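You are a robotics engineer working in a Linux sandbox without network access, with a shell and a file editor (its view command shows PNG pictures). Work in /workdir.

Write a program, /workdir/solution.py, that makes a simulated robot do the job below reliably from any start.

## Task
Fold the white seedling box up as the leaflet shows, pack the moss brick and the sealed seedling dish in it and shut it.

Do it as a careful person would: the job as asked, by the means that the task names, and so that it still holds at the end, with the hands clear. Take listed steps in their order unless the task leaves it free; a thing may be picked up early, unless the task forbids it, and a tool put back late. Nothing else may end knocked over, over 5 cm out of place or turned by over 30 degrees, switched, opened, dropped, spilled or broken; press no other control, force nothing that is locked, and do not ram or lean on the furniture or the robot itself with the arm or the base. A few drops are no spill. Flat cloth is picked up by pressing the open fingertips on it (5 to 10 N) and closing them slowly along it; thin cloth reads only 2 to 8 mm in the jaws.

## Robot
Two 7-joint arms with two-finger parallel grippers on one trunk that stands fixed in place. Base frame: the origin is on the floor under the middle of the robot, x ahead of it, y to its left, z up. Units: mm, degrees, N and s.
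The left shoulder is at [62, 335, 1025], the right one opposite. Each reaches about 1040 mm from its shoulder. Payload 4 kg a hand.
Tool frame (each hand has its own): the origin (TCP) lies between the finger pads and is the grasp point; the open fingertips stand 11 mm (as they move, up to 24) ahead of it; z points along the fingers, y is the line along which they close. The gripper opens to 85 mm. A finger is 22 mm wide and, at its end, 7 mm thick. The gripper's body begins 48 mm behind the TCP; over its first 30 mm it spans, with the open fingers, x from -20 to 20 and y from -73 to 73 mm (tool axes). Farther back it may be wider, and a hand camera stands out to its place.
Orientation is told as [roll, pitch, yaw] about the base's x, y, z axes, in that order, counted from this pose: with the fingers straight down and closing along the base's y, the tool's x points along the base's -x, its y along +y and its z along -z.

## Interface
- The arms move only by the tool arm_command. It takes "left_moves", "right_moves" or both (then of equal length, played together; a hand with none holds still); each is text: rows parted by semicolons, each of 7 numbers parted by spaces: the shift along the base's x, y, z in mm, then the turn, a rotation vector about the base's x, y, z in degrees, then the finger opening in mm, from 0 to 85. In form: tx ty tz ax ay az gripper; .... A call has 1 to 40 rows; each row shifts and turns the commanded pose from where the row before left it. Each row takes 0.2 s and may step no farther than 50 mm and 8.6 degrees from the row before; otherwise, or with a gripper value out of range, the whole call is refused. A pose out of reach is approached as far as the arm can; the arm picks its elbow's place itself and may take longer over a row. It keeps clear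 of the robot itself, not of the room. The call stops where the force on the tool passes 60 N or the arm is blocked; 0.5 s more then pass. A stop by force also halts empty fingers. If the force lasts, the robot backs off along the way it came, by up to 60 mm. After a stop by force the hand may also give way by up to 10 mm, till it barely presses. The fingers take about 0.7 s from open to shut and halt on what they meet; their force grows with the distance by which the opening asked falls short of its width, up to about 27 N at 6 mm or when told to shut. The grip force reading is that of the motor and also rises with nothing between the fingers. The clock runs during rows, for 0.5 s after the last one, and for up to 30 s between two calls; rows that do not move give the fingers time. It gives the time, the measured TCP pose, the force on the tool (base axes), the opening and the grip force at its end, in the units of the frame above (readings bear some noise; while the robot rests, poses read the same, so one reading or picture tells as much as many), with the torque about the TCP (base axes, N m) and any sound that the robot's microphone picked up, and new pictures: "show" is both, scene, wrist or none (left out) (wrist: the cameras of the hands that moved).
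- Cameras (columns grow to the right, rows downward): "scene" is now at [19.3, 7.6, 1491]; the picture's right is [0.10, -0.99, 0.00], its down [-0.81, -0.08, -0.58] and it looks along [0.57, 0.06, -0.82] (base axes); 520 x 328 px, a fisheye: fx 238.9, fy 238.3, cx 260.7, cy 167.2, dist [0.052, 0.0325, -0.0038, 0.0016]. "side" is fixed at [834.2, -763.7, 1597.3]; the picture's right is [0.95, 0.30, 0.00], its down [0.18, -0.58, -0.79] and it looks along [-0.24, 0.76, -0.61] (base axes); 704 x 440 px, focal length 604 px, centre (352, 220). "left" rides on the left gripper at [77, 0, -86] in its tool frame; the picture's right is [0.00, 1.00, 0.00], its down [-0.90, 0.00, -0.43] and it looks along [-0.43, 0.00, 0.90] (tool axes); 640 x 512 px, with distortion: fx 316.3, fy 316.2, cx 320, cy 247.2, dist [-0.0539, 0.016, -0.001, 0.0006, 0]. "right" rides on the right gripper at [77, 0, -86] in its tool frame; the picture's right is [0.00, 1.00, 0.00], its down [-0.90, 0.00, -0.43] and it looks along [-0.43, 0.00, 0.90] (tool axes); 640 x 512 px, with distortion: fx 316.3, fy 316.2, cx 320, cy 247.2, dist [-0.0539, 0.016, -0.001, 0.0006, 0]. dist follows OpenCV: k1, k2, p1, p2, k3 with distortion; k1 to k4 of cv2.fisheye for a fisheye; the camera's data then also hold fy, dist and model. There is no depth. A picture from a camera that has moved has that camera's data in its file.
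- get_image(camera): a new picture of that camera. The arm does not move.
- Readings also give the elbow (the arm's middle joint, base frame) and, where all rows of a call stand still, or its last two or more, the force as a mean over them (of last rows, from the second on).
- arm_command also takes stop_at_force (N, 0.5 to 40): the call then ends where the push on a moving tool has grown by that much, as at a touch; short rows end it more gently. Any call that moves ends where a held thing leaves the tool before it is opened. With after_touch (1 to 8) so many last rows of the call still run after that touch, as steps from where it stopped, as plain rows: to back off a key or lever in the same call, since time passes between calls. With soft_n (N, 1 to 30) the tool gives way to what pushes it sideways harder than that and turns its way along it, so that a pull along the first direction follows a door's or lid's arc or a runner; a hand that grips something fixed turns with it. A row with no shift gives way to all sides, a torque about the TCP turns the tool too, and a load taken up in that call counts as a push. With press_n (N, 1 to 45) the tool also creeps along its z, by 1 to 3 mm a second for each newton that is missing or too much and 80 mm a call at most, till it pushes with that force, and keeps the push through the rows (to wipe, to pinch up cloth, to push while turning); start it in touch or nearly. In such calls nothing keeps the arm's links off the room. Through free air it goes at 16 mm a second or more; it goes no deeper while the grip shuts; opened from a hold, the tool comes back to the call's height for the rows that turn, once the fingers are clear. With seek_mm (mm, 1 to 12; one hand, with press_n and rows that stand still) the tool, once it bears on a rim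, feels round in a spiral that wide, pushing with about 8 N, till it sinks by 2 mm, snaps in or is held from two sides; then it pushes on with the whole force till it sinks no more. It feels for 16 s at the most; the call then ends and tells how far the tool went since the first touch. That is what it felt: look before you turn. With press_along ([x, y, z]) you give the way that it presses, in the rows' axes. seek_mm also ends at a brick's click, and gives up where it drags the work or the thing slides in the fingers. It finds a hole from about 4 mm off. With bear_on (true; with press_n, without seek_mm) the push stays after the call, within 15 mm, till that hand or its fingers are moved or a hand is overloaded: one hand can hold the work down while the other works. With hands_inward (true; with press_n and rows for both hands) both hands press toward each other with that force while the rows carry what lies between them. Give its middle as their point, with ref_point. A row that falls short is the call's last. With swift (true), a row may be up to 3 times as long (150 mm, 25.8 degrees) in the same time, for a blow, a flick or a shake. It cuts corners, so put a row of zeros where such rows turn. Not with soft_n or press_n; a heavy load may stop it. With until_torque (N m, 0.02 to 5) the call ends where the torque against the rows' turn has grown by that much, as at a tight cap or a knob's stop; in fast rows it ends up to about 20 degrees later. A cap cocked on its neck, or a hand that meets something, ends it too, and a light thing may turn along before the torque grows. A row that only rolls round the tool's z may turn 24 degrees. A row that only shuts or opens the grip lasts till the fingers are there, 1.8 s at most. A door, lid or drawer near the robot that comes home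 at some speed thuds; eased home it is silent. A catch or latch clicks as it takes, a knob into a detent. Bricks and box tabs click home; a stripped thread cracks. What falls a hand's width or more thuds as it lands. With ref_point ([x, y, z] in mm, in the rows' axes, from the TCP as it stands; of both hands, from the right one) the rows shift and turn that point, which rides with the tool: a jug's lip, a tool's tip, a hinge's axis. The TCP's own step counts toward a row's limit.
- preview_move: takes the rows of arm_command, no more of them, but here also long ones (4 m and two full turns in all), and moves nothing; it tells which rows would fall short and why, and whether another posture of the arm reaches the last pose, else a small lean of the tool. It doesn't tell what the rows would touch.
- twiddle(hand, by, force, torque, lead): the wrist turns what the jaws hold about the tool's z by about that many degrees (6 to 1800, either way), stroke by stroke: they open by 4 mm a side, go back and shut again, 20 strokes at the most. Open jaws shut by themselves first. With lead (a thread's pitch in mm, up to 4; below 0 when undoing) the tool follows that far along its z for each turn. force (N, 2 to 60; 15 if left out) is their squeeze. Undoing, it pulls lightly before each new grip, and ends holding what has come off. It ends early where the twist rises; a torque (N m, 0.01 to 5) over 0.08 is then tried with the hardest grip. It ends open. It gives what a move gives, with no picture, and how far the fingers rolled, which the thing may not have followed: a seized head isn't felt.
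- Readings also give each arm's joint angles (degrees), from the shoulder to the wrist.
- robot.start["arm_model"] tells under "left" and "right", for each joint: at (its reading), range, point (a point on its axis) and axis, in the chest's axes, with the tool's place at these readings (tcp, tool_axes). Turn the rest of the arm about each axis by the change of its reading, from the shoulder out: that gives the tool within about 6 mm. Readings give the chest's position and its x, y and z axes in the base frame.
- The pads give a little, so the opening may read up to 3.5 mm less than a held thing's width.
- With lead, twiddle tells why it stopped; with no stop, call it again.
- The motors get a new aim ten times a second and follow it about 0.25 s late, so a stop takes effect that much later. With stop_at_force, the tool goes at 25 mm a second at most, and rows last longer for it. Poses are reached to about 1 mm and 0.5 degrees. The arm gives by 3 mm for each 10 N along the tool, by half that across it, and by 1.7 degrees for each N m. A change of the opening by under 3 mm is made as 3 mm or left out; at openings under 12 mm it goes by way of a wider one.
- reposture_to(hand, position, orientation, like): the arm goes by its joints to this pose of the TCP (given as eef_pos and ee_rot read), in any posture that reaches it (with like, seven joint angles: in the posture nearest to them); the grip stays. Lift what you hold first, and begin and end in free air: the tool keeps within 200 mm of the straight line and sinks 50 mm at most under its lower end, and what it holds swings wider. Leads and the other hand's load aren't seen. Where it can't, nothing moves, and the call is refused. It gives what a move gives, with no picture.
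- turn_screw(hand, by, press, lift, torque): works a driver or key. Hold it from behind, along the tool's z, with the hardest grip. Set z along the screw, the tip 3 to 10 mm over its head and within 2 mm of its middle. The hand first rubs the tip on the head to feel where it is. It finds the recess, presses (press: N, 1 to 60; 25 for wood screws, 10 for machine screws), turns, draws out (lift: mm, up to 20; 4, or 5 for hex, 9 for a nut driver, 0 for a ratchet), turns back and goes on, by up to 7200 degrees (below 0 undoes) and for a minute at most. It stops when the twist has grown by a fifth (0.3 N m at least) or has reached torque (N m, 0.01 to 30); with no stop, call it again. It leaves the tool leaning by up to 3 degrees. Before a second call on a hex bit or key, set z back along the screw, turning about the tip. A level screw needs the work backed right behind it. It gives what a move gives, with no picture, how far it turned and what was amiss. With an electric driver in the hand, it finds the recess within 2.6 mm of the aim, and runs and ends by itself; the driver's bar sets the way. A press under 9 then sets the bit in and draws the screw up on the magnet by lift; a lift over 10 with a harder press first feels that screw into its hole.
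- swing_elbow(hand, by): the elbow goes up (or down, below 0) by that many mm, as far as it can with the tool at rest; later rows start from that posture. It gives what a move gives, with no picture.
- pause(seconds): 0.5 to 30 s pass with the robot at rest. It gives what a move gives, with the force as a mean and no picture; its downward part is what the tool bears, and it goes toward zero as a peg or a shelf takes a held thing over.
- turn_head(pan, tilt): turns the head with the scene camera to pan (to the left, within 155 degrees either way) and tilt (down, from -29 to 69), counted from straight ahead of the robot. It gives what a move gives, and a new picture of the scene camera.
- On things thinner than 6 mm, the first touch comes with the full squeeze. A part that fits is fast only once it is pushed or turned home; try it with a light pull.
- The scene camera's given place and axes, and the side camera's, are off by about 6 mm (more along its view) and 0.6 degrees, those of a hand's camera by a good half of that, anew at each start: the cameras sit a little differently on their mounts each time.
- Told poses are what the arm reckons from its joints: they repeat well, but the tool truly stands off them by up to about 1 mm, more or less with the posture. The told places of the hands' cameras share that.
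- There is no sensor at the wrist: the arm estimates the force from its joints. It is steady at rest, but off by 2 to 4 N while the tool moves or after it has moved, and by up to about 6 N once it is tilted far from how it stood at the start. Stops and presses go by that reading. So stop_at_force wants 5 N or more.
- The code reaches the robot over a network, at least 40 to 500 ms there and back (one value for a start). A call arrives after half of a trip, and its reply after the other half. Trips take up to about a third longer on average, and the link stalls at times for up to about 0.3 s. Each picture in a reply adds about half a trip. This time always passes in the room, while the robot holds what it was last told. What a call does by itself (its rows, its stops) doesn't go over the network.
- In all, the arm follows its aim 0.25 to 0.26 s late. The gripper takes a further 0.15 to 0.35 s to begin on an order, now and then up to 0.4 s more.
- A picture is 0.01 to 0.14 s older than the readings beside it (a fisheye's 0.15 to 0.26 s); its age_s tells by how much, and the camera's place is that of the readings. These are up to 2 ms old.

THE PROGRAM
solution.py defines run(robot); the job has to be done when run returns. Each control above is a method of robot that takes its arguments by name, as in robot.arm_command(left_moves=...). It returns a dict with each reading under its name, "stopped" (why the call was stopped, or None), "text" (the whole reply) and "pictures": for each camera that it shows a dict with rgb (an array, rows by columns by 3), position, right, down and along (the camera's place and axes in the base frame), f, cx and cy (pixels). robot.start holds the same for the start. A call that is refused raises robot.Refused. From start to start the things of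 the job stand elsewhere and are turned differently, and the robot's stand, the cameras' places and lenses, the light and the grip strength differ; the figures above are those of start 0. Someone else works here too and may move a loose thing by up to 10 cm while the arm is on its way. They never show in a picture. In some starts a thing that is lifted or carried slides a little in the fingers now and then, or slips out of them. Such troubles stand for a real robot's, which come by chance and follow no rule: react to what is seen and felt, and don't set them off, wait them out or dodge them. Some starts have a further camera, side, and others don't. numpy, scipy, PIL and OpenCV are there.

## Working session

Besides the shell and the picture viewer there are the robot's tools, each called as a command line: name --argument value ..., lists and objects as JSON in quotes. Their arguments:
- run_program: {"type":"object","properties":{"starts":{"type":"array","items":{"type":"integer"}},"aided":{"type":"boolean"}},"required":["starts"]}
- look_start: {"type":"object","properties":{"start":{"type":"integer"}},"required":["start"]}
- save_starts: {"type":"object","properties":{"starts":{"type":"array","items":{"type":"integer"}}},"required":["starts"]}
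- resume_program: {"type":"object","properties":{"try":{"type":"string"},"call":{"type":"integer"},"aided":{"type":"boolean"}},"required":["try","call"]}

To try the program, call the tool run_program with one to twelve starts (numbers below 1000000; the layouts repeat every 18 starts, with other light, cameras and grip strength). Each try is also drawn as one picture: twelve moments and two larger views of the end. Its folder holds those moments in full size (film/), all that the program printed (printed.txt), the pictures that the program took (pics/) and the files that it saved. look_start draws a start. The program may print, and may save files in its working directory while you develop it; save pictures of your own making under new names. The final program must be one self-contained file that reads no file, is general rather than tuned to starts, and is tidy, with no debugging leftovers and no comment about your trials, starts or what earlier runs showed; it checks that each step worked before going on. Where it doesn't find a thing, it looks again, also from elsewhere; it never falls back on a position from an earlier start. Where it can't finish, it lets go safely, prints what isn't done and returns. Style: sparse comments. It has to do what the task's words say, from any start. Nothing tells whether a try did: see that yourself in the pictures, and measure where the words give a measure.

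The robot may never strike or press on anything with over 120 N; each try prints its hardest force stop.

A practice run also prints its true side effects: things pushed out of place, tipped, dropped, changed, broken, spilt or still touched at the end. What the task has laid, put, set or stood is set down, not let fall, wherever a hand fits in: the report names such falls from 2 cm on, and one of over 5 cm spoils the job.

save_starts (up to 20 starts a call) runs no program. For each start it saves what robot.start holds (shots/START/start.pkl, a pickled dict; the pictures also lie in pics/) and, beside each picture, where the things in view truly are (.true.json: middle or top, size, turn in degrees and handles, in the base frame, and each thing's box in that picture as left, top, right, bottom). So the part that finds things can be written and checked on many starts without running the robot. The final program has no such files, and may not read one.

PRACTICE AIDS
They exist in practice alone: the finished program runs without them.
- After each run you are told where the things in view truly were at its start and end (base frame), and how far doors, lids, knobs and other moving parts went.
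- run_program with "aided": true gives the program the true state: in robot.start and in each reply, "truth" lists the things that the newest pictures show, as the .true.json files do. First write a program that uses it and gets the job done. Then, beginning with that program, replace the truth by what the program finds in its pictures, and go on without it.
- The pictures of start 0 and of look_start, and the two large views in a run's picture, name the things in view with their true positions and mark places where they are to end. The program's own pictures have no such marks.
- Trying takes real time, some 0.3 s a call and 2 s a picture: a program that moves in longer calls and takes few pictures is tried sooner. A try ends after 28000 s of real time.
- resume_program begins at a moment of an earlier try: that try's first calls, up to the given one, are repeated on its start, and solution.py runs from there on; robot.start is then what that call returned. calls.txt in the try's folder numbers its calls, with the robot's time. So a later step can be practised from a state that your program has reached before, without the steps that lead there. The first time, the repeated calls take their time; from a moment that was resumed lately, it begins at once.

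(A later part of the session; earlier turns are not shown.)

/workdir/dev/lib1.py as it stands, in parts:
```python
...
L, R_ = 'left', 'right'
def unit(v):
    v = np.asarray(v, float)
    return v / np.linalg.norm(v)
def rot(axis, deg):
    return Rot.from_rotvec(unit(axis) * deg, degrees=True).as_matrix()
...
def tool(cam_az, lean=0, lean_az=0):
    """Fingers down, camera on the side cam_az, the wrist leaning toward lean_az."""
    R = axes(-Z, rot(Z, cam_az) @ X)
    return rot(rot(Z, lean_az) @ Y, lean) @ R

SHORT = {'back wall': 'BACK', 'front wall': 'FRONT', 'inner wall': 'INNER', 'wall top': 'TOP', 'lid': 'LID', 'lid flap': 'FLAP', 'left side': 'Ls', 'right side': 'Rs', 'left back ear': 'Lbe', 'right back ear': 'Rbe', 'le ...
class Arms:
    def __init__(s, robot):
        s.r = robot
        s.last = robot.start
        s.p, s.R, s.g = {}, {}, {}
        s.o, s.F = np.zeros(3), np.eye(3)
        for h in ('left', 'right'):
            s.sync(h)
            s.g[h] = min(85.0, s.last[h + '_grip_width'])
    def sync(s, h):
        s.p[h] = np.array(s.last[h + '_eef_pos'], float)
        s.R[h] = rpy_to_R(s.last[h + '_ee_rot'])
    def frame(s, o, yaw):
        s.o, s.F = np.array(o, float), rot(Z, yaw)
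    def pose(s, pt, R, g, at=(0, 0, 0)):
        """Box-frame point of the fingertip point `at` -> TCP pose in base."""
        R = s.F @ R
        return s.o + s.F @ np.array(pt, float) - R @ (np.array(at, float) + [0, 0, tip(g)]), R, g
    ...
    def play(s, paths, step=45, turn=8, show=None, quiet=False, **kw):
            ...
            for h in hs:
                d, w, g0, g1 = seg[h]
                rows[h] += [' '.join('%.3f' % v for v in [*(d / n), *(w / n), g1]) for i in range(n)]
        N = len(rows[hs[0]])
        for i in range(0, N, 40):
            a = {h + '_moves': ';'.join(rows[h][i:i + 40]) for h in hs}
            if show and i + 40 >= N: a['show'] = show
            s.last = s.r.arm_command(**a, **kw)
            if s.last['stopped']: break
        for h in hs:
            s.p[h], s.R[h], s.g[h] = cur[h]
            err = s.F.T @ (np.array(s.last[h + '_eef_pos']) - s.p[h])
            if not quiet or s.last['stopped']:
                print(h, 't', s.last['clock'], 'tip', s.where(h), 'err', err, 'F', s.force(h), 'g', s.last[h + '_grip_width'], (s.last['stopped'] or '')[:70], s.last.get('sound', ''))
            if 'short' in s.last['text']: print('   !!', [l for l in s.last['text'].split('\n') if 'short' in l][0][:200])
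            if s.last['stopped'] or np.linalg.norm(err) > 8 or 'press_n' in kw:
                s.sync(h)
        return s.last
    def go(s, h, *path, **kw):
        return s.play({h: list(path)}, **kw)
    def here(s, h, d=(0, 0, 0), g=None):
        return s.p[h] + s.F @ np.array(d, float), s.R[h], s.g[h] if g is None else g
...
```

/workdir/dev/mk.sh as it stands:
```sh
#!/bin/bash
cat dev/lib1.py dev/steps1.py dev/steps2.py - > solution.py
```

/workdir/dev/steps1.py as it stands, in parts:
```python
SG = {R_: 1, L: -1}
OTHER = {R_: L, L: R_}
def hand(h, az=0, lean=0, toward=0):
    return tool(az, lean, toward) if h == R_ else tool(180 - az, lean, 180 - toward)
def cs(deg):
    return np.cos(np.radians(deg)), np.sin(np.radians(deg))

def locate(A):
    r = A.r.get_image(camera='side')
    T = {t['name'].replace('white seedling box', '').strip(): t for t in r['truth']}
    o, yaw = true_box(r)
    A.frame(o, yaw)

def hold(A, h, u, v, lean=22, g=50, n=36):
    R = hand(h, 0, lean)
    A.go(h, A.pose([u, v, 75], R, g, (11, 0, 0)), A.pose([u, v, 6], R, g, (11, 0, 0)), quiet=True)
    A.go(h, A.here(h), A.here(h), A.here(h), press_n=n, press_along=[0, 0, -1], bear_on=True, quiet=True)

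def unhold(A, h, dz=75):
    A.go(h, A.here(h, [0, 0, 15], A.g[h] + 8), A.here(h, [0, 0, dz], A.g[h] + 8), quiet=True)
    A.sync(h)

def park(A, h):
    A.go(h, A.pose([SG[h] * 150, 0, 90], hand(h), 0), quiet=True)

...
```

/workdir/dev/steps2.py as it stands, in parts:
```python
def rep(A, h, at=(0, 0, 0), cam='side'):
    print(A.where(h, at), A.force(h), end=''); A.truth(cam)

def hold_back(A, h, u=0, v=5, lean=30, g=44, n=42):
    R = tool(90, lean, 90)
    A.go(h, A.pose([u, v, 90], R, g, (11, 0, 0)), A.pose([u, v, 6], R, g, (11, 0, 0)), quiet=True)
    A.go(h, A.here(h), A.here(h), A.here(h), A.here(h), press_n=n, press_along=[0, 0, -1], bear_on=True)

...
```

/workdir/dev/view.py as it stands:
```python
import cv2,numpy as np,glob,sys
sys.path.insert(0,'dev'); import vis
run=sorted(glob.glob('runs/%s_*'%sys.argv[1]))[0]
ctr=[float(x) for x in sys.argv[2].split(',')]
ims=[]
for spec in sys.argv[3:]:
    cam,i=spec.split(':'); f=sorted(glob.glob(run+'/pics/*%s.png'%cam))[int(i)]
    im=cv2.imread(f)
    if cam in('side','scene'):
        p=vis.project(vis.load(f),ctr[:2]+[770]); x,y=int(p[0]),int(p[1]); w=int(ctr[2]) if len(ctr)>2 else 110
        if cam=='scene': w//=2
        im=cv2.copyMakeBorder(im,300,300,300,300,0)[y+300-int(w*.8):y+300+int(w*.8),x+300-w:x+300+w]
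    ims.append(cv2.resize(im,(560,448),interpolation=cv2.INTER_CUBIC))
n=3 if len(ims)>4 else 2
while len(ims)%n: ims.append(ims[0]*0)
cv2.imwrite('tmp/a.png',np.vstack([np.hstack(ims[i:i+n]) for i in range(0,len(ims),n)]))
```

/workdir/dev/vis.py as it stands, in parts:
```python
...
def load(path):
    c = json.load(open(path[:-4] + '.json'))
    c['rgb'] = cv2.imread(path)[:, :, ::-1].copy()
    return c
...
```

View /workdir/start0/pics/000_side.png

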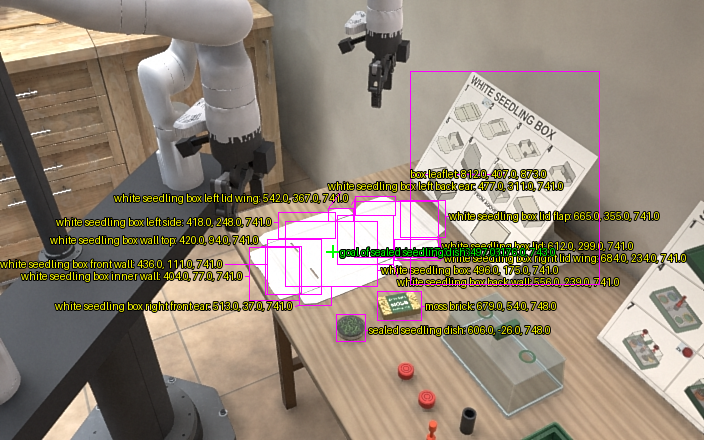

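```bash
cd /workdir && python3 -c "
import json
d=json.load(open('shots/0/pics/000_side.true.json'))
for t in d['things']:
    if 'box' in t['name'] or 'moss' in t['name'] or 'dish' in t['name']: print({k:v for k,v in t.items() if k not in('box',)})
print([k for k in d if k!='things'])
"; cat runs/043_start13/printed.txt | cut -c1-250
```

```text
{'name': 'white seedling box', 'centre': [496.0, 175.0, 741.0], 'size': [173.0, 133.0, 3.0], 'yaw': -43.0, 'tilt': 0, 'foot_top_z': [740.0, 743.0]}
{'name': 'moss brick', 'centre': [679.0, 54.0, 748.0], 'size': [75.0, 48.0, 17.0], 'yaw': 31.0, 'tilt': 0, 'foot_top_z': [740.0, 757.0]}
{'name': 'white seedling box inside', 'top': [497.0, 176.0, 743.0], 'size': [146.0, 96.0], 'yaw': -43.0}
{'name': 'sealed seedling dish', 'centre': [606.0, -26.0, 748.0], 'size': [54.0, 54.0, 17.0], 'yaw': -105.0, 'tilt': 0, 'foot_top_z': [740.0, 757.0]}
{'name': 'white seedling box left lid wing', 'centre': [542.0, 367.0, 741.0], 'handles': [[541.0, 380.0, 741.0]], 'moves': 'turns', 'axis': [0.68, 0.73, 0.0], 'pivot': [552.0, 355.0, 741.0], 'now': 0.0, 'shut_open': [90.0, 0.0]}
{'name': 'white seedling box left back ear', 'centre': [477.0, 311.0, 741.0], 'handles': [[495.0, 318.0, 741.0]], 'moves': 'turns', 'axis': [0.73, -0.68, 0.0], 'pivot': [460.0, 295.0, 741.0], 'now': 0.0, 'shut_open': [90.0, 0.0]}
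{'name': 'white seedling box lid flap', 'centre': [665.0, 355.0, 741.0], 'handles': [[671.0, 362.0, 741.0]], 'moves': 'turns', 'axis': [0.73, -0.68, 0.0], 'pivot': [654.0, 343.0, 741.0], 'now': 0.0, 'shut_open': [90.0, 0.0]}
{'name': 'white seedling box lid', 'centre': [612.0, 299.0, 741.0], 'moves': 'turns', 'axis': [0.73, -0.68, 0.0], 'pivot': [569.0, 254.0, 741.0], 'now': -0.0, 'shut_open': [90.0, 0.0]}
{'name': 'white seedling box right front ear', 'centre': [513.0, 37.0, 741.0], 'handles': [[497.0, 26.0, 741.0]], 'moves': 'turns', 'axis': [-0.73, 0.68, 0.0], 'pivot': [531.0, 55.0, 741.0], 'now': -0.0, 'shut_open': [90.0, 0.0]}
{'name': 'white seedling box back wall', 'centre': [556.0, 239.0, 741.0], 'moves': 'turns', 'axis': [0.73, -0.68, 0.0], 'pivot': [541.0, 224.0, 741.0], 'now': -0.0, 'shut_open': [90.0, 0.0]}
{'name': 'box leaflet', 'centre': [812.0, 407.0, 873.0], 'size': [420.0, 193.0, 265.0], 'yaw': -49.0, 'tilt': 0, 'foot_top_z': [740.0, 1005.0]}
{'name': 'white seedling box inner wall', 'centre': [404.0, 77.0, 741.0], 'handles': [[396.0, 68.0, 741.0]], 'moves': 'turns', 'axis': [-0.73, 0.68, 0.0], 'pivot': [418.0, 92.0, 741.0], 'now': 0.0, 'shut_open': [90.0, 0.0]}
{'name': 'white seedling box left side', 'centre': [418.0, 248.0, 741.0], 'moves': 'turns', 'axis': [0.68, 0.73, 0.0], 'pivot': [433.0, 234.0, 741.0], 'now': 0.0, 'shut_open': [90.0, 0.0]}
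{'name': 'white seedling box wall top', 'centre': [420.0, 94.0, 741.0], 'moves': 'turns', 'axis': [-0.73, 0.68, 0.0], 'pivot': [422.0, 97.0, 741.0], 'now': -0.0, 'shut_open': [90.0, 0.0]}
{'name': 'white seedling box front wall', 'centre': [436.0, 111.0, 741.0], 'moves': 'turns', 'axis': [-0.73, 0.68, 0.0], 'pivot': [450.0, 127.0, 741.0], 'now': -0.0, 'shut_open': [90.0, 0.0]}
{'name': 'white seedling box right lid wing', 'centre': [684.0, 234.0, 741.0], 'handles': [[698.0, 234.0, 741.0]], 'moves': 'turns', 'axis': [-0.68, -0.73, 0.0], 'pivot': [671.0, 243.0, 741.0], 'now': 0.0, 'shut_open': [90.0, 0.0]}
['time_s']
 9.2 [ 1.7 -1.3  6.4][-40.2 -60.3  45.9] [-0.5 -2.1 15.1]   T ([488.0, 108.0, 741.0], -80.0, 0) FRONT 90 INNER 110 Lbe 69 Lfe 90 Ls 88 Rbe 75 Rfe 90 Rs 88 TOP 70
 9.2 [ 1.3 -0.4  5.8][-40.2 -59.9  45.5] [-1.6 -3.7 24. ]   T ([488.0, 108.0, 741.0], -80.0, 0) FRONT 90 INNER 108 Lbe 69 Lfe 90 Ls 88 Rbe 75 Rfe 90 Rs 88 TOP 72
 9.6 [2.  0.3 3.9][-39.9 -59.1  44.3] [-2.7 -4.4 35. ]   T ([488.0, 108.0, 742.0], -80.0, 0) FRONT 91 INNER 100 Lbe 69 Lfe 90 Ls 89 Rbe 75 Rfe 90 Rs 89 TOP 81
 9.6 [1.7 1.  3.3][-40.1 -58.7  43.7] [-4.2 -6.3 46.6]   T ([488.0, 108.0, 742.0], -80.0, 0) FRONT 91 INNER 95 Lbe 69 Lfe 90 Ls 89 Rbe 75 Rfe 90 Rs 89 TOP 85
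[-40.3 -59.6  83.8] [ 1.3  0.2 -0.9]   T ([487.0, 108.0, 742.0], -80.0, 0) FRONT 90 INNER 95 Lbe 69 Lfe 90 Ls 89 Rbe 75 Rfe 90 Rs 89 TOP 86
every row is in reach
every row is in reach
[ 19.4 -64.5  11.4] [ 1.1 -0.4  1.6]   T ([487.0, 108.0, 742.0], -80.0, 0) FRONT 89 INNER 95 Lbe 69 Lfe 90 Ls 89 Rbe 75 Rfe 90 Rs 89 TOP 84
```

```bash
cd /workdir && python3 dev/view.py 043 486,108,110 side:-1 left:0 right:0 left:1
```

```text
(no output)
```

View /workdir/tmp/a.png

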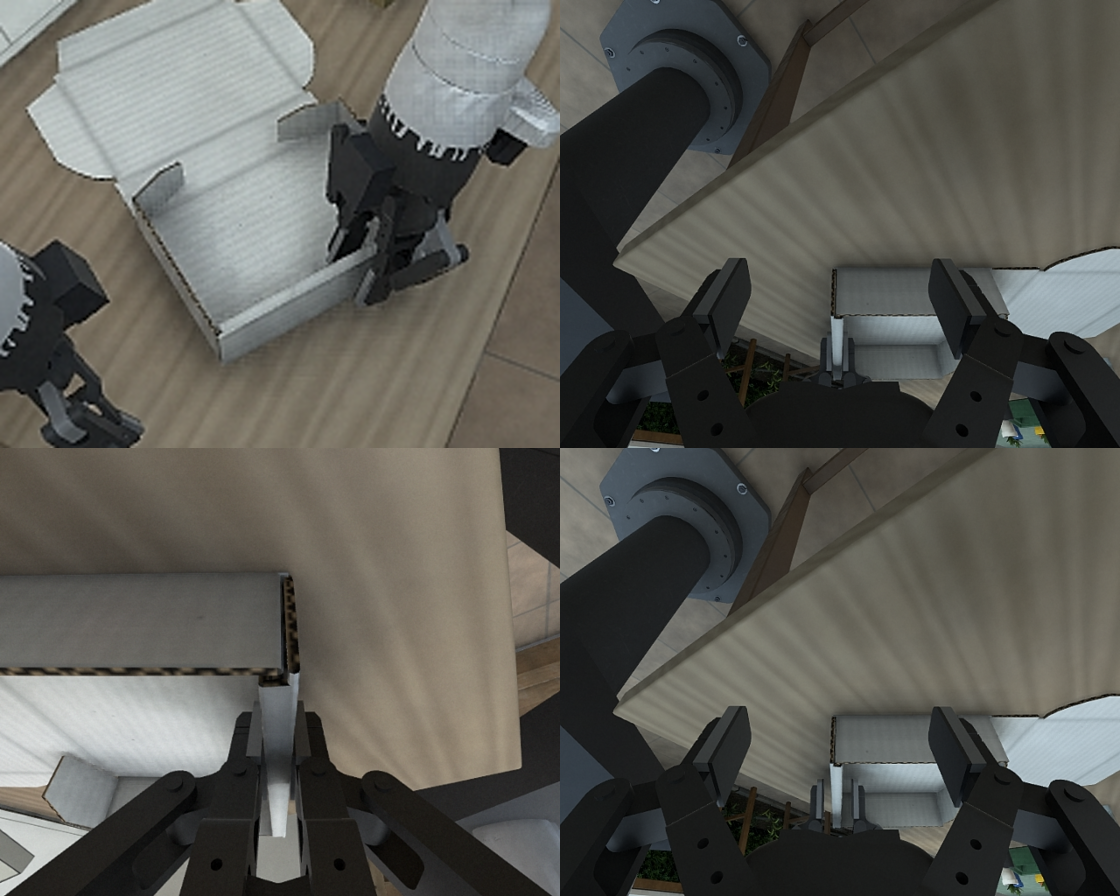

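```bash
cd /workdir && cat > dev/steps3.py <<'E'

def back_ear(A, h):
    s = SG[h]
    P = lambda u, v, z=18: A.pose([s * u, v, z], hand(h, 0, 15), 0)
    A.go(h, P(60, 105, 80), P(60, 105), *[P(u, v) for u, v in [(55, 80), (50, 55), (54, 38), (62, 30), (68, 28)]], quiet=True)
    rep(A, h)
    A.go(h, P(72, 28), quiet=True)
    rep(A, h)
    A.go(h, P(50, 22), P(45, 22, 30), P(45, 22, 75), quiet=True)
    rep(A, h)

def pull(A, h, dv):
    R = hand(h, 0, 10)
    A.go(h, A.pose([0, -63, 70], R, 30), A.pose([0, -63, 18], R, 30), *[A.pose([0, -63, 18], R, 0)] * 3, quiet=True)
    A.go(h, A.here(h, [0, dv, 0]), quiet=True, step=20)
    A.go(h, *[A.here(h, g=30)] * 3, A.here(h, [0, 0, 60], 30), quiet=True)

def tip_tray(A):
    h = R_
    hold_back(A, L, 0, 103, 36, 40, 30)
    R = tool(90, 20, 270)
    def P(t, r=134.4, hh=30):
        c, n = cs(t)
        return A.pose([0, 66.5 - r * c + hh * n, 1.4 + r * n + hh * c], R, 0, (11, 0, 0))
    A.go(h, A.pose([60, -110, 110], R, 0), P(0, 150, 70), P(0, 145), P(0, 132), quiet=True)
    for t in range(10, 91, 20):
        A.go(h, *[P(k, 131) for k in (t - 15, t - 10, t - 5, t) if k > 0], quiet=True)
        rep(A, h, (11, 0, 0))
    A.go(h, *[P(t, 134) for t in (80, 70, 60, 50, 42)], P(40, 170), quiet=True)
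    rep(A, h)
E
sed -i 's/steps2.py/steps2.py dev\/steps3.py/' dev/mk.sh
dev/mk.sh <<'E'
def run(robot):
    A = Arms(robot)
    A.g = {L: 85, R_: 30}
    locate(A)
    A.go(R_, A.here(R_, [0, 0, 70]), quiet=True)
    for h in (R_, L):
        park(A, h)
        locate(A)
        hold(A, OTHER[h], -SG[h] * 30, -5, 25, 20)
        back_ear(A, h)
        park(A, h)
        unhold(A, OTHER[h])
    locate(A)
    pull(A, R_, -80)
    park(A, R_)
    locate(A)
    A.go(L, A.pose([-100, 50, 130], tool(135, 20, 135), 40), quiet=True)
    tip_tray(A)
    unhold(A, L)
    rep(A, L)
    print(A.last.keys())
E
```

```text
(no output)
```

resume_program --try "runs/043_start13" --call 165 --aided true

```text
start 13: the program ran to its end; ended at 237 s after 50 calls; force stops 0; side effects: none; picture: runs/044_start13/film.png
truly, at the start (base frame, mm): white seedling box middle [478.0, 129.0, 741.0], turned -78.0 degrees; moss brick middle [712.0, -54.0, 748.0], turned 27.0 degrees; white seedling box inside top [479.0, 129.0, 743.0], turned -78.0 degrees; sealed seedling dish middle [546.0, -74.0, 748.0], turned 115.0 degrees; white seedling box right side middle [500.0, 24.0, 741.0], turned to 0.0 degrees (shut 90.0, open 0.0); red vent plug middle [728.0, -170.0, 750.0], turned 135.0 degrees; white seedling box right front ear middle [413.0, 6.0, 741.0], turned to -0.0 degrees (shut 90.0, open 0.0); white seedling box left side middle [456.0, 234.0, 741.0], turned to 0.0 degrees (shut 90.0, open 0.0); white seedling box right back ear middle [584.0, 42.0, 741.0], turned to 0.0 degrees (shut 90.0, open 0.0); white seedling box left back ear middle [541.0, 251.0, 741.0], turned to 0.0 degrees (shut 90.0, open 0.0); white seedling box left front ear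 middle [369.0, 216.0, 741.0], turned to -0.0 degrees (shut 90.0, open 0.0); white seedling box back wall middle [563.0, 147.0, 741.0], turned to -0.0 degrees (shut 90.0, open 0.0); red vent plug middle [774.0, -216.0, 750.0], turned 135.0 degrees; white seedling box left lid wing middle [626.0, 259.0, 741.0], turned to 0.0 degrees (shut 90.0, open 0.0); white seedling box front wall middle [392.0, 111.0, 741.0], turned to -0.0 degrees (shut 90.0, open 0.0); white seedling box right lid wing middle [666.0, 69.0, 741.0], turned to 0.0 degrees (shut 90.0, open 0.0)
truly, at the end (base frame, mm): white seedling box middle [424.0, 97.0, 781.0], turned -79.0 degrees; moss brick middle [712.0, -54.0, 748.0], turned 27.0 degrees; white seedling box inside top [426.0, 98.0, 782.0], turned -79.0 degrees; sealed seedling dish middle [546.0, -74.0, 748.0], turned 115.0 degrees; white seedling box front wall middle [384.0, 90.0, 838.0], turned to 89.3 degrees (shut 90.0, open 0.0); white seedling box wall top middle [398.0, 92.0, 853.0], turned to 81.2 degrees (shut 90.0, open 0.0); white seedling box inner wall middle [390.0, 91.0, 835.0], turned to 97.7 degrees (shut 90.0, open 0.0); white seedling box back wall middle [497.0, 111.0, 741.0], turned to 36.8 degrees (shut 90.0, open 0.0); white seedling box left front ear middle [375.0, 151.0, 836.0], turned to 89.5 degrees (shut 90.0, open 0.0); white seedling box left back ear middle [473.0, 172.0, 761.0], turned to 92.2 degrees (shut 90.0, open 0.0); white seedling box right back ear middle [497.0, 46.0, 761.0], turned to 92.1 degrees (shut 90.0, open 0.0); white seedling box lid middle [577.0, 126.0, 742.0], turned to 0.3 degrees (shut 90.0, open 0.0); white seedling box left side middle [420.0, 185.0, 798.0], turned to 88.5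 degrees (shut 90.0, open 0.0); white seedling box right side middle [452.0, 14.0, 798.0], turned to 88.5 degrees (shut 90.0, open 0.0); white seedling box left lid wing middle [562.0, 222.0, 742.0], turned to 0.1 degrees (shut 90.0, open 0.0); white seedling box right lid wing middle [598.0, 31.0, 742.0], turned to 0.1 degrees (shut 90.0, open 0.0)
truly, parts that move: white seedling box right side turns from 90 (shut) to 0 (open) degrees: 0 at the start, 0 to 88.9 on the way, 88.5 at the end; white seedling box right front ear turns from 90 (shut) to 0 (open) degrees: -0 at the start, -0 to 91 on the way, 89.5 at the end; white seedling box left side turns from 90 (shut) to 0 (open) degrees: 0 at the start, 0 to 88.9 on the way, 88.5 at the end; white seedling box right back ear turns from 90 (shut) to 0 (open) degrees: 0 at the start, 0 to 172 on the way, 92.1 at the end; white seedling box left back ear turns from 90 (shut) to 0 (open) degrees: 0 at the start, 0 to 172 on the way, 92.2 at the end; white seedling box left front ear turns from 90 (shut) to 0 (open) degrees: -0 at the start, -0 to 91 on the way, 89.5 at the end; white seedling box back wall turns from 90 (shut) to 0 (open) degrees: -0 at the start, -0.2 to 90.9 on the way, 36.8 at the end; white seedling box left lid wing turns from 90 (shut) to 0 (open) degrees: 0 at the start, 0 to 0.1 on the way, 0.1 at the end
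[64.8 26.5 18.5] [-2.7  1.9  1.4]   T ([487.0, 108.0, 741.0], -80.0, 0) FRONT 89 INNER 95 Lbe 69 Lfe 90 Ls 89 Rbe 172 Rfe 90 Rs 88 TOP 84
[65.1 26.4 18.6] [-6.3  3.   1.2]   T ([487.0, 108.0, 741.0], -80.0, 0) FRONT 89 INNER 95 Lbe 69 Lfe 90 Ls 89 Rbe 172 Rfe 90 Rs 88 TOP 84
[44.1 21.1 74.5] [ 1.3 -0.6  0.3]   T ([487.0, 107.0, 741.0], -80.0, 0) FRONT 89 INNER 95 Lbe 69 Lfe 90 Ls 89 Rbe 93 Rfe 90 Rs 88 TOP 84
[-64.3  27.9  18.4] [ 6.8  2.1 -0.2]   T ([487.0, 108.0, 741.0], -80.0, 0) FRONT 89 INNER 95 Lbe 172 Lfe 90 Ls 88 Rbe 93 Rfe 90 Rs 88 TOP 84
[-66.4  27.1  18.8] [10.   2.3 -0.4]   T ([487.0, 110.0, 741.0], -80.0, 0) FRONT 89 INNER 95 Lbe 172 Lfe 90 Ls 88 Rbe 93 Rfe 90 Rs 88 TOP 84
[-46.5  22.2  74.6] [ 1.6  0.2 -1.2]   T ([487.0, 110.0, 741.0], -80.0, 0) FRONT 89 INNER 95 Lbe 93 Lfe 90 Ls 88 Rbe 93 Rfe 90 Rs 88 TOP 84
left t 221.5 tip [ 1.  95.2  8.3] err [ 1.1  1.3 -4.3] F [-3.1 -5.4 27.8] g 42.0  
[ -1.6 -60.6  53.4] [ 2.3 -6.9 -0.9]   T ([412.0, 95.0, 753.0], -79.0, 10) BACK 10 FRONT 91 INNER 98 Lbe 93 Lfe 91 Ls 88 Rbe 93 Rfe 91 TOP 81
[ -1.7 -35.6  93.1] [ 3.6 -8.8  1.5]   T ([419.0, 96.0, 774.0], -79.0, 30) BACK 29 FRONT 91 INNER 98 Lbe 93 Lfe 91 Ls 88 Rbe 92 Rfe 91 TOP 81
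[ -1.7   3.4 123.1] [ 3.9 -5.8  5.4]   T ([434.0, 99.0, 793.0], -79.0, 50) BACK 50 FRONT 91 INNER 98 Lbe 92 Lfe 91 Ls 88 Rbe 92 Rfe 91 Rs 88 TOP 81
[ -1.4  49.1 138.1] [ 3.2 -4.3  6.9]   T ([454.0, 103.0, 804.0], -79.0, 70) BACK 70 FRONT 90 INNER 98 Lbe 92 Lfe 90 Ls 88 Rbe 92 Rfe 90 Rs 88 TOP 81
[ -1.3  97.3 143. ] [ 5.9 -3.7 15.1]   T ([477.0, 107.0, 808.0], -79.0, 91) BACK 91 FRONT 90 INNER 98 Lbe 96 Lfe 90 Ls 88 Rbe 96 Rfe 90 Rs 88 TOP 81
[  1.9 -54.5 118.8] [0.8 0.1 0.2]   T ([424.0, 97.0, 782.0], -79.0, 37) BACK 37 FRONT 89 INNER 98 Lbe 92 Lfe 90 Rbe 92 Rfe 90 Rs 88 TOP 81
[ 0.3 94.8 66.4] [ 0.9  0.2 -4.3]   T ([424.0, 97.0, 781.0], -79.0, 37) BACK 37 FRONT 89 INNER 98 Lbe 92 Lfe 90 Ls 88 Rbe 92 Rfe 90 Rs 88 TOP 81
dict_keys(['stopped', 'text', 'clock', 'left_eef_pos', 'left_ee_rot', 'left_ft_force', 'left_moment', 'left_grip_width', 'left_gripper_force', 'left_joint angles', 'left_elbow', 'right_eef_pos', 'right_ee_rot', 'right_ft_force', 'right_moment', 'right_grip_width', 'right_gripper_force', 'right_joint angles', 'right_elbow', "left joints allow a turn about the tool's z of", 'chest position', 'chest axes', 'head pan, tilt', 'truth', 'pictures'])
```

```bash
cd /workdir && python3 - <<'E'
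s=open('dev/lib1.py').read()
s=s.replace("""            if s.last['stopped']: break
""","""            for k in s.last:
                if k not in KNOWN and not k.startswith(('left', 'right')): print('   **', k, s.last[k])
            if s.last['stopped']: break
""")
s=s.replace("class Arms:","KNOWN = ('stopped', 'text', 'clock', 'chest position', 'chest axes', 'head pan, tilt', 'truth', 'pictures')\nclass Arms:")
open('dev/lib1.py','w').write(s)
E
cat >> dev/steps3.py <<'E'

def locate_lid(A):
    r = A.r.get_image(camera='side')
    T = {t['name'].replace('white seedling box', '').strip(): t for t in r['truth']}
    yaw = T['']['yaw']
    p = np.array(T['lid']['pivot'], float); p[2] = 740
    A.frame(p - rot(Z, yaw) @ [0, 107.5, 0], yaw)

def flat_fold(A, h, P, w):
    """P(r, z, lean): r outward from the hinge."""
    A.go(h, P(w + 8, 70), P(w + 5, 8), P(w + 3.5, -2), quiet=True)
    al = list(unit(P(0, 0)[0] - P(10, 0)[0]))
    path = [P(w + 3.5, -2)] * 6 + [P(3.5 + w * cs(t)[0], w * cs(t)[1]) for t in (8, 16, 24, 32, 40, 48)]
    A.go(h, *path, press_n=15, press_along=al, quiet=True)
    rep(A, h)
    def on(t):
        c, n = cs(t)
        if t <= 90:
            return P((w - 3 * c) * c + 1.5 * n, w * n - 11, max(0, t - 50) / 4)
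        return P((w - 10) * c + 1.5 * n, 1.5 + (w - 10) * n - 1.5 * c, min(20, (t - 50) / 4))
    A.go(h, P(w + 12, 24), quiet=True); A.sync(h)
    rep(A, h)
    A.go(h, P(w + 8, 2), *[on(t) for t in range(20, 171, 10)], quiet=True)
    rep(A, h)
    A.go(h, on(180), on(180), quiet=True)
    rep(A, h)
    A.go(h, on(150), on(120), on(100), on(90), P(15, 35, 15), P(20, 70, 15), quiet=True)
    rep(A, h)

def wing(A, h):
    s = SG[h]
    flat_fold(A, h, lambda r, z, lean=0: A.pose([s * (82 + r), 180, z], hand(h, 0, lean), 0, (-11, 0, 0)), 33)

def flap(A, h):
    flat_fold(A, h, lambda r, z, lean=0: A.pose([0, 230.3 + r, z], tool(90, lean, 90), 0, (-11, 0, 0)), 32.7)
E
dev/mk.sh <<'E'
def run(robot):
    A = Arms(robot)
    A.g = {L: 48, R_: 0}
    locate_lid(A)
    A.go(R_, A.pose([150, -50, 180], hand(R_, 45), 0), A.pose([170, 150, 120], hand(R_), 0), quiet=True)
    A.go(L, A.pose([-60, 170, 120], tool(135, 20, 135), 40), quiet=True)
    for h in (R_, L):
        A.go(h, A.pose([SG[h] * 150, 180, 90], hand(h), 0), quiet=True)
        hold(A, OTHER[h], -SG[h] * 35, 180, 25, 30)
        wing(A, h)
        A.go(h, A.pose([SG[h] * 150, 180, 90], hand(h), 0), quiet=True)
        unhold(A, OTHER[h])
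        locate_lid(A)
    robot.get_image(camera='scene')
E
tail -1 runs/044_start13/calls.txt
```

```text
215 236.6 s get_image
```

resume_program --try "runs/044_start13" --call 215 --aided true

```text
start 13: the program ran to its end; ended at 286 s after 38 calls; force stops 0; side effects: none; picture: runs/045_start13/film.png
truly, at the start (base frame, mm): white seedling box middle [478.0, 129.0, 741.0], turned -78.0 degrees; moss brick middle [712.0, -54.0, 748.0], turned 27.0 degrees; white seedling box inside top [479.0, 129.0, 743.0], turned -78.0 degrees; sealed seedling dish middle [546.0, -74.0, 748.0], turned 115.0 degrees; white seedling box right side middle [500.0, 24.0, 741.0], turned to 0.0 degrees (shut 90.0, open 0.0); red vent plug middle [728.0, -170.0, 750.0], turned 135.0 degrees; white seedling box right front ear middle [413.0, 6.0, 741.0], turned to -0.0 degrees (shut 90.0, open 0.0); white seedling box left side middle [456.0, 234.0, 741.0], turned to 0.0 degrees (shut 90.0, open 0.0); white seedling box right back ear middle [584.0, 42.0, 741.0], turned to 0.0 degrees (shut 90.0, open 0.0); white seedling box left back ear middle [541.0, 251.0, 741.0], turned to 0.0 degrees (shut 90.0, open 0.0); white seedling box left front ear middle [369.0, 216.0, 741.0], turned to -0.0 degrees (shut 90.0, open 0.0); white seedling box back wall middle [563.0, 147.0, 741.0], turned to -0.0 degrees (shut 90.0, open 0.0); red vent plug middle [774.0, -216.0, 750.0], turned 135.0 degrees; white seedling box left lid wing middle [626.0, 259.0, 741.0], turned to 0.0 degrees (shut 90.0, open 0.0); white seedling box front wall middle [392.0, 111.0, 741.0], turned to -0.0 degrees (shut 90.0, open 0.0); white seedling box right lid wing middle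 [666.0, 69.0, 741.0], turned to 0.0 degrees (shut 90.0, open 0.0)
truly, at the end (base frame, mm): white seedling box middle [424.0, 97.0, 781.0], turned -79.0 degrees; moss brick middle [712.0, -54.0, 748.0], turned 27.0 degrees; white seedling box inside top [427.0, 98.0, 781.0], turned -79.0 degrees; sealed seedling dish middle [546.0, -74.0, 748.0], turned 115.0 degrees; white seedling box right lid wing middle [596.0, 46.0, 757.0], turned to 86.4 degrees (shut 90.0, open 0.0); white seedling box lid middle [578.0, 127.0, 742.0], turned to -0.0 degrees (shut 90.0, open 0.0); white seedling box lid flap middle [654.0, 141.0, 742.0], turned to 0.3 degrees (shut 90.0, open 0.0); white seedling box left lid wing middle [565.0, 208.0, 757.0], turned to 87.0 degrees (shut 90.0, open 0.0); white seedling box right back ear middle [498.0, 47.0, 761.0], turned to 92.0 degrees (shut 90.0, open 0.0); white seedling box back wall middle [497.0, 111.0, 741.0], turned to 36.7 degrees (shut 90.0, open 0.0); white seedling box left back ear middle [474.0, 172.0, 761.0], turned to 92.2 degrees (shut 90.0, open 0.0); white seedling box right side middle [453.0, 14.0, 798.0], turned to 88.4 degrees (shut 90.0, open 0.0); white seedling box left side middle [420.0, 185.0, 798.0], turned to 88.4 degrees (shut 90.0, open 0.0); white seedling box wall top middle [399.0, 93.0, 853.0], turned to 81.1 degrees (shut 90.0, open 0.0); white seedling box inner wall middle [390.0, 91.0, 835.0], turned to 97.7 degrees (shut 90.0, open 0.0); white seedling box front wall middle [384.0, 90.0, 838.0], turned to 89.3 degrees (shut 90.0, open 0.0)
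truly, parts that move: white seedling box right side turns from 90 (shut) to 0 (open) degrees: 0 at the start, 0 to 88.8 on the way, 88.4 at the end; white seedling box right front ear turns from 90 (shut) to 0 (open) degrees: -0 at the start, -0 to 91 on the way, 89.5 at the end; white seedling box left side turns from 90 (shut) to 0 (open) degrees: 0 at the start, 0 to 88.8 on the way, 88.4 at the end; white seedling box right back ear turns from 90 (shut) to 0 (open) degrees: 0 at the start, 0 to 172 on the way, 92 at the end; white seedling box left back ear turns from 90 (shut) to 0 (open) degrees: 0 at the start, 0 to 172 on the way, 92.2 at the end; white seedling box left front ear turns from 90 (shut) to 0 (open) degrees: -0 at the start, -0 to 91 on the way, 89.5 at the end; white seedling box back wall turns from 90 (shut) to 0 (open) degrees: -0 at the start, -0.2 to 90.9 on the way, 36.7 at the end; white seedling box left lid wing turns from 90 (shut) to 0 (open) degrees: 0 at the start, 0 to 160.6 on the way, 87 at the end
[113.7 179.9  26.6] [12.1 -1.5  5. ]   T ([424.0, 97.0, 781.0], -79.0, 37) BACK 37 INNER 98 Lbe 92 Ls 88 Rbe 92 Rfe 90 Rw 53 Rs 88 TOP 81
[128.8 178.5  22.6] [ 2.   0.5 -0.1]   T ([424.0, 97.0, 781.0], -79.0, 37) BACK 37 INNER 98 Lbe 92 Ls 88 Rbe 92 Rw 22 Rs 88 TOP 81
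[ 72.2 181.4   5.9] [ 6.6 -1.2  5.9]   T ([424.0, 97.0, 781.0], -79.0, 37) BACK 37 INNER 98 Lbe 92 Ls 88 Rbe 92 Rfe 90 Rw 160 Rs 88 TOP 81
[ 72.1 181.4   5.7] [ 8.6 -3.8 11.9]   T ([424.0, 97.0, 781.0], -79.0, 37) BACK 37 INNER 98 Lbe 92 Ls 88 Rbe 92 Rfe 90 Rw 160 Rs 88 TOP 81
[113.3 180.3  66.2] [ 1.7 -0.3  0.3]   T ([424.0, 97.0, 781.0], -79.0, 37) BACK 37 INNER 98 Lbe 92 Ls 88 Rbe 92 Rfe 90 Rw 86 Rs 88 TOP 81
[-112.8  179.7   26.7] [-10.1  -1.1   2.7]   T ([424.0, 97.0, 781.0], -79.0, 37) BACK 37 INNER 98 Lbe 92 Lfe 90 Lw 54 Ls 88 Rbe 92 Rfe 90 Rw 86 Rs 88 TOP 81
[-130.7  179.9   22.9] [ 0.  -0.5  0.1]   T ([424.0, 97.0, 781.0], -79.0, 37) BACK 37 INNER 98 Lbe 92 Lfe 90 Lw 23 Ls 88 Rbe 92 Rfe 90 Rw 86 Rs 88 TOP 81
[-71.4 180.8   6.4] [-3.4 -0.3  5.5]   T ([424.0, 97.0, 781.0], -79.0, 37) BACK 37 INNER 98 Lbe 92 Lfe 90 Lw 160 Ls 88 Rbe 92 Rfe 90 Rw 86 Rs 88 TOP 81
[-71.3 180.8   6.2] [-4.9 -2.6 12. ]   T ([424.0, 97.0, 781.0], -79.0, 37) BACK 37 INNER 98 Lbe 92 Lfe 90 Lw 161 Ls 88 Rbe 92 Rfe 90 Rw 86 Rs 88 TOP 81
[-112.9  181.    66.7] [ 2.2 -0.4 -0.4]   T ([425.0, 97.0, 781.0], -79.0, 37) BACK 37 INNER 98 Lbe 92 Lfe 90 Lw 87 Ls 88 Rbe 92 Rfe 90 Rw 86 Rs 88 TOP 81
```

```bash
cd /workdir && cat >> dev/steps3.py <<'E'

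def flatten(A, h, P, w):
    def on(t):
        c, n = cs(t)
        return P((w - 10) * c + 1.5 * n, 1.5 + (w - 10) * n - 1.5 * c, max(0, min(20, 175 - t)))
    A.go(h, P(20, 70, 15), P(15, 22, 15), *[on(t) for t in range(90, 181, 10)], P(12 - w, 1.5), P(12 - w, 1.5), quiet=True)
    rep(A, h)
    A.go(h, on(150), on(120), on(100), on(90), P(15, 35, 15), P(20, 70, 15), quiet=True)
    rep(A, h)

def tray_down(A, h):
    R = hand(h, 90)
    A.go(h, A.pose([0, 60, 170], R, 0), A.pose([0, 28, 60], R, 0), quiet=True)
    A.go(h, A.pose([0, 28, 5], R, 0), step=6, quiet=True)
    rep(A, h)
    A.go(h, A.pose([0, 0, 120], R, 0), quiet=True)
    rep(A, h)
E
dev/mk.sh <<'E'
def run(robot):
    A = Arms(robot)
    A.g = {L: 0, R_: 38}
    locate_lid(A)
    A.go(L, A.pose([-100, 230, 120], tool(135), 0), A.pose([-10, 280, 100], tool(90), 0), quiet=True)
    hold(A, R_, 30, 155, 30, 20)
    PF = lambda r, z, lean=0: A.pose([-10, 230.3 + r, z], tool(90, lean, 90), 0, (-11, 0, 0))
    flat_fold(A, L, PF, 32.7)
    unhold(A, R_)
    A.go(R_, A.pose([170, 150, 120], hand(R_), 0), quiet=True)
    locate_lid(A)
    flatten(A, L, PF, 32.7)
    A.go(L, A.pose([-100, 230, 120], tool(135), 0), A.pose([-170, 180, 120], tool(180), 0), quiet=True)
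    for h in (R_, L):
        s = SG[h]
        flatten(A, h, lambda r, z, lean=0: A.pose([s * (82 + r), 175, z], hand(h, 0, lean), 0, (-11, 0, 0)), 33)
        A.go(h, A.pose([s * 190, 150, 150], hand(h), 0), quiet=True)
    A.go(R_, A.pose([100, 100, 180], hand(R_, 45), 0), quiet=True)
    tray_down(A, R_)
    robot.get_image(camera='scene')
E
tail -1 runs/045_start13/calls.txt
```

```text
253 285.6 s get_image
```

resume_program --try "runs/045_start13" --call 253 --aided true

```text
start 13: the program ran to its end; ended at 344 s after 40 calls; force stops 0; side effects: none; picture: runs/046_start13/film.png
truly, at the start (base frame, mm): white seedling box middle [478.0, 129.0, 741.0], turned -78.0 degrees; moss brick middle [712.0, -54.0, 748.0], turned 27.0 degrees; white seedling box inside top [479.0, 129.0, 743.0], turned -78.0 degrees; sealed seedling dish middle [546.0, -74.0, 748.0], turned 115.0 degrees; white seedling box right side middle [500.0, 24.0, 741.0], turned to 0.0 degrees (shut 90.0, open 0.0); red vent plug middle [728.0, -170.0, 750.0], turned 135.0 degrees; white seedling box right front ear middle [413.0, 6.0, 741.0], turned to -0.0 degrees (shut 90.0, open 0.0); white seedling box left side middle [456.0, 234.0, 741.0], turned to 0.0 degrees (shut 90.0, open 0.0); white seedling box right back ear middle [584.0, 42.0, 741.0], turned to 0.0 degrees (shut 90.0, open 0.0); white seedling box left back ear middle [541.0, 251.0, 741.0], turned to 0.0 degrees (shut 90.0, open 0.0); white seedling box left front ear middle [369.0, 216.0, 741.0], turned to -0.0 degrees (shut 90.0, open 0.0); white seedling box back wall middle [563.0, 147.0, 741.0], turned to -0.0 degrees (shut 90.0, open 0.0); red vent plug middle [774.0, -216.0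, 750.0], turned 135.0 degrees; white seedling box left lid wing middle [626.0, 259.0, 741.0], turned to 0.0 degrees (shut 90.0, open 0.0); white seedling box front wall middle [392.0, 111.0, 741.0], turned to -0.0 degrees (shut 90.0, open 0.0); white seedling box right lid wing middle [666.0, 69.0, 741.0], turned to 0.0 degrees (shut 90.0, open 0.0)
truly, at the end (base frame, mm): white seedling box middle [371.0, 76.0, 777.0], turned -78.0 degrees; moss brick middle [712.0, -54.0, 748.0], turned 27.0 degrees; white seedling box inside top [374.0, 77.0, 778.0], turned -78.0 degrees; sealed seedling dish middle [546.0, -74.0, 748.0], turned 115.0 degrees; white seedling box wall top middle [341.0, 69.0, 847.0], turned to 81.1 degrees (shut 90.0, open 0.0); white seedling box inner wall middle [334.0, 68.0, 828.0], turned to 97.8 degrees (shut 90.0, open 0.0); white seedling box front wall middle [327.0, 66.0, 831.0], turned to 89.3 degrees (shut 90.0, open 0.0); white seedling box left side middle [364.0, 164.0, 795.0], turned to 88.4 degrees (shut 90.0, open 0.0); white seedling box right side middle [401.0, -7.0, 795.0], turned to 88.4 degrees (shut 90.0, open 0.0); white seedling box left back ear middle [420.0, 152.0, 761.0], turned to 92.1 degrees (shut 90.0, open 0.0); white seedling box right back ear middle [447.0, 28.0, 761.0], turned to 91.9 degrees (shut 90.0, open 0.0); white seedling box back wall middle [446.0, 93.0, 742.0], turned to 33.1 degrees (shut 90.0, open 0.0); white seedling box lid middle [526.0, 110.0, 742.0], turned to -0.7 degrees (shut 90.0, open 0.0); white seedling box left lid wing middle [511.0, 195.0, 756.0], turned to 74.1 degrees (shut 90.0, open 0.0); white seedling box right lid wing middle [547.0, 30.0, 757.0], turned to 86.4 degrees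 (shut 90.0, open 0.0); white seedling box lid flap middle [593.0, 125.0, 756.0], turned to 64.3 degrees (shut 90.0, open 0.0)
truly, parts that move: white seedling box right side turns from 90 (shut) to 0 (open) degrees: 0 at the start, 0 to 88.5 on the way, 88.4 at the end; white seedling box right front ear turns from 90 (shut) to 0 (open) degrees: -0 at the start, -0 to -0 on the way, -0 at the end; white seedling box left side turns from 90 (shut) to 0 (open) degrees: 0 at the start, 0 to 88.5 on the way, 88.4 at the end; white seedling box right back ear turns from 90 (shut) to 0 (open) degrees: 0 at the start, 0 to 92.1 on the way, 91.9 at the end; white seedling box left back ear turns from 90 (shut) to 0 (open) degrees: 0 at the start, 0 to 92.2 on the way, 92.1 at the end; white seedling box left front ear turns from 90 (shut) to 0 (open) degrees: -0 at the start, -0 to -0 on the way, -0 at the end; white seedling box back wall turns from 90 (shut) to 0 (open) degrees: -0 at the start, -0 to 36.8 on the way, 33.1 at the end; white seedling box left lid wing turns from 90 (shut) to 0 (open) degrees: 0 at the start, 0 to 160.6 on the way, 74.1 at the end
[-10.4 258.9  29. ] [1.  7.9 1.3]   T ([425.0, 97.0, 781.0], -79.0, 37) BACK 37 FRONT 89 INNER 98 Lbe 92 Lw 87 Ls 88 FLAP 61 Rbe 92 Rw 86 Rs 88 TOP 81
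[ -8.7 280.5  20.7] [ 0.2 -0.4 -0.1]   T ([425.0, 97.0, 781.0], -79.0, 37) BACK 37 INNER 98 Lbe 92 Lw 87 Ls 88 FLAP 27 Rbe 92 Rw 86 Rs 88 TOP 81
[-10.9 219.5   6.6] [-1.5  2.2  3.8]   T ([425.0, 98.0, 781.0], -79.0, 37) BACK 37 FRONT 89 INNER 98 Lbe 92 Lw 87 Ls 88 FLAP 160 Rbe 92 Rw 86 Rs 88 TOP 81
[-10.9 219.5   6.4] [-3.1  0.2  9.7]   T ([425.0, 98.0, 781.0], -79.0, 37) BACK 37 FRONT 89 INNER 98 Lbe 92 Lw 87 Ls 88 FLAP 160 Rbe 92 Rw 86 Rs 88 TOP 81
[-11.2 261.8  66.6] [ 1.1 -0.7 -2.4]   T ([425.0, 98.0, 781.0], -79.0, 37) BACK 37 INNER 98 Lbe 92 Lw 87 Ls 88 FLAP 87 Rbe 92 Rw 86 Rs 88 TOP 81
[-11.  222.    0.5] [ 1.4 -0.2  0.2]   T ([398.0, 90.0, 779.0], -78.0, 34) BACK 34 Lbe 92 Lw 87 Ls 88 FLAP 87 Rbe 92 Rw 86 Rs 88 TOP 81
[-11.8 262.2  66.6] [ 1.3  1.3 -1.8]   T ([398.0, 90.0, 779.0], -78.0, 34) BACK 34 INNER 98 Lbe 92 Lw 87 FLAP 87 Rbe 92 Rw 86 Rs 88 TOP 81
[ 73.  176.1   2. ] [-0.9 -1.7  0.5]   T ([391.0, 88.0, 778.0], -70.0, 33) BACK 33 FRONT 89 INNER 98 Lbe 92 Lw 87 Ls 88 FLAP 87 Rbe 92 Rw 86 Rs 88 TOP 81
[112.4 175.7  67.3] [ 1.4 -0.6  1.6]   T ([391.0, 88.0, 778.0], -70.0, 33) BACK 33 Lbe 92 Lw 87 Ls 88 FLAP 87 Rbe 92 Rw 86 Rs 88 TOP 81
[-70.7 178.3   5.4] [ 0.6 -0.8  9.3]   T ([371.0, 79.0, 777.0], -79.0, 33) BACK 33 Lbe 92 Lw 86 Ls 88 FLAP 35 Rbe 92 Rw 86 Rs 88 TOP 81
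[-113.6  176.1   65.8] [2.4 0.3 0.2]   T ([371.0, 76.0, 777.0], -78.0, 33) BACK 33 Lbe 92 Lw 74 Ls 88 FLAP 64 Rbe 92 Rw 86 Rs 88 TOP 81
[ 0.8 29.   4.7] [ 1.4 -0.8  3.2]   T ([371.0, 76.0, 777.0], -78.0, 33) BACK 33 FRONT 89 INNER 98 Lbe 92 Lw 74 Ls 88 FLAP 64 Rbe 92 Rw 86 Rs 88 TOP 81
[  0.5   1.  119.3] [ 2.2 -1.3  1. ]   T ([371.0, 76.0, 777.0], -78.0, 33) BACK 33 FRONT 89 INNER 98 Lbe 92 Lw 74 Ls 88 FLAP 64 Rbe 92 Rw 86 Rs 88 TOP 81
```

```bash
cd /workdir && python3 - <<'E'
s=open('dev/steps3.py').read()
s=s.replace("1.5 + (w - 10) * n - 1.5 * c, min(20, (t - 50) / 4))","1.5 + (w - 10) * n - 1.5 * c, max(0, min(20, (t - 50) / 4, (170 - t) / 2)))")
s=s.replace("""    rep(A, h)
    def on(t):
        c, n = cs(t)
        if t <= 90:""","""    def on(t):
        c, n = cs(t)
        if t <= 90:""")
s=s.replace("""A.sync(h)
    rep(A, h)
    A.go(h, P(w + 8, 2)""","""A.sync(h)
    A.go(h, P(w + 8, 2)""")
s=s.replace("A.go(h, on(180), on(180), quiet=True)","A.go(h, on(180), on(185), on(185), quiet=True)")
open('dev/steps3.py','w').write(s)
E
dev/mk.sh <<'E'
def run(robot):
    A = Arms(robot)
    A.g = {L: 48, R_: 0}
    locate_lid(A)
    A.go(R_, A.pose([150, -50, 180], hand(R_, 45), 0), A.pose([170, 150, 120], hand(R_), 0), quiet=True)
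    A.go(L, A.pose([-60, 170, 120], tool(135, 20, 135), 40), quiet=True)
    for h in (R_, L):
        A.go(h, A.pose([SG[h] * 150, 180, 90], hand(h), 0), quiet=True)
        hold(A, OTHER[h], -SG[h] * 35, 180, 25, 30)
        wing(A, h)
        A.go(h, A.pose([SG[h] * 150, 180, 90], hand(h), 0), quiet=True)
        unhold(A, OTHER[h])
        locate_lid(A)
    A.go(L, A.pose([-100, 230, 120], tool(135), 0), A.pose([-20, 280, 100], tool(90), 0), quiet=True)
    hold(A, R_, 32, 155, 30, 20)
    PF = lambda r, z, lean=0: A.pose([-18, 230.3 + r, z], tool(90, lean, 90), 0, (-11, 0, 0))
    flat_fold(A, L, PF, 32.7)
    A.go(L, A.pose([-100, 230, 120], tool(135), 0), A.pose([-170, 180, 120], tool(180), 0), quiet=True)
    unhold(A, R_)
    locate_lid(A)
    A.go(R_, A.pose([20, 120, 180], hand(R_, 45), 0), quiet=True)
    tray_down(A, R_)
    robot.get_image(camera='scene')
E
```

```text
(no output)
```

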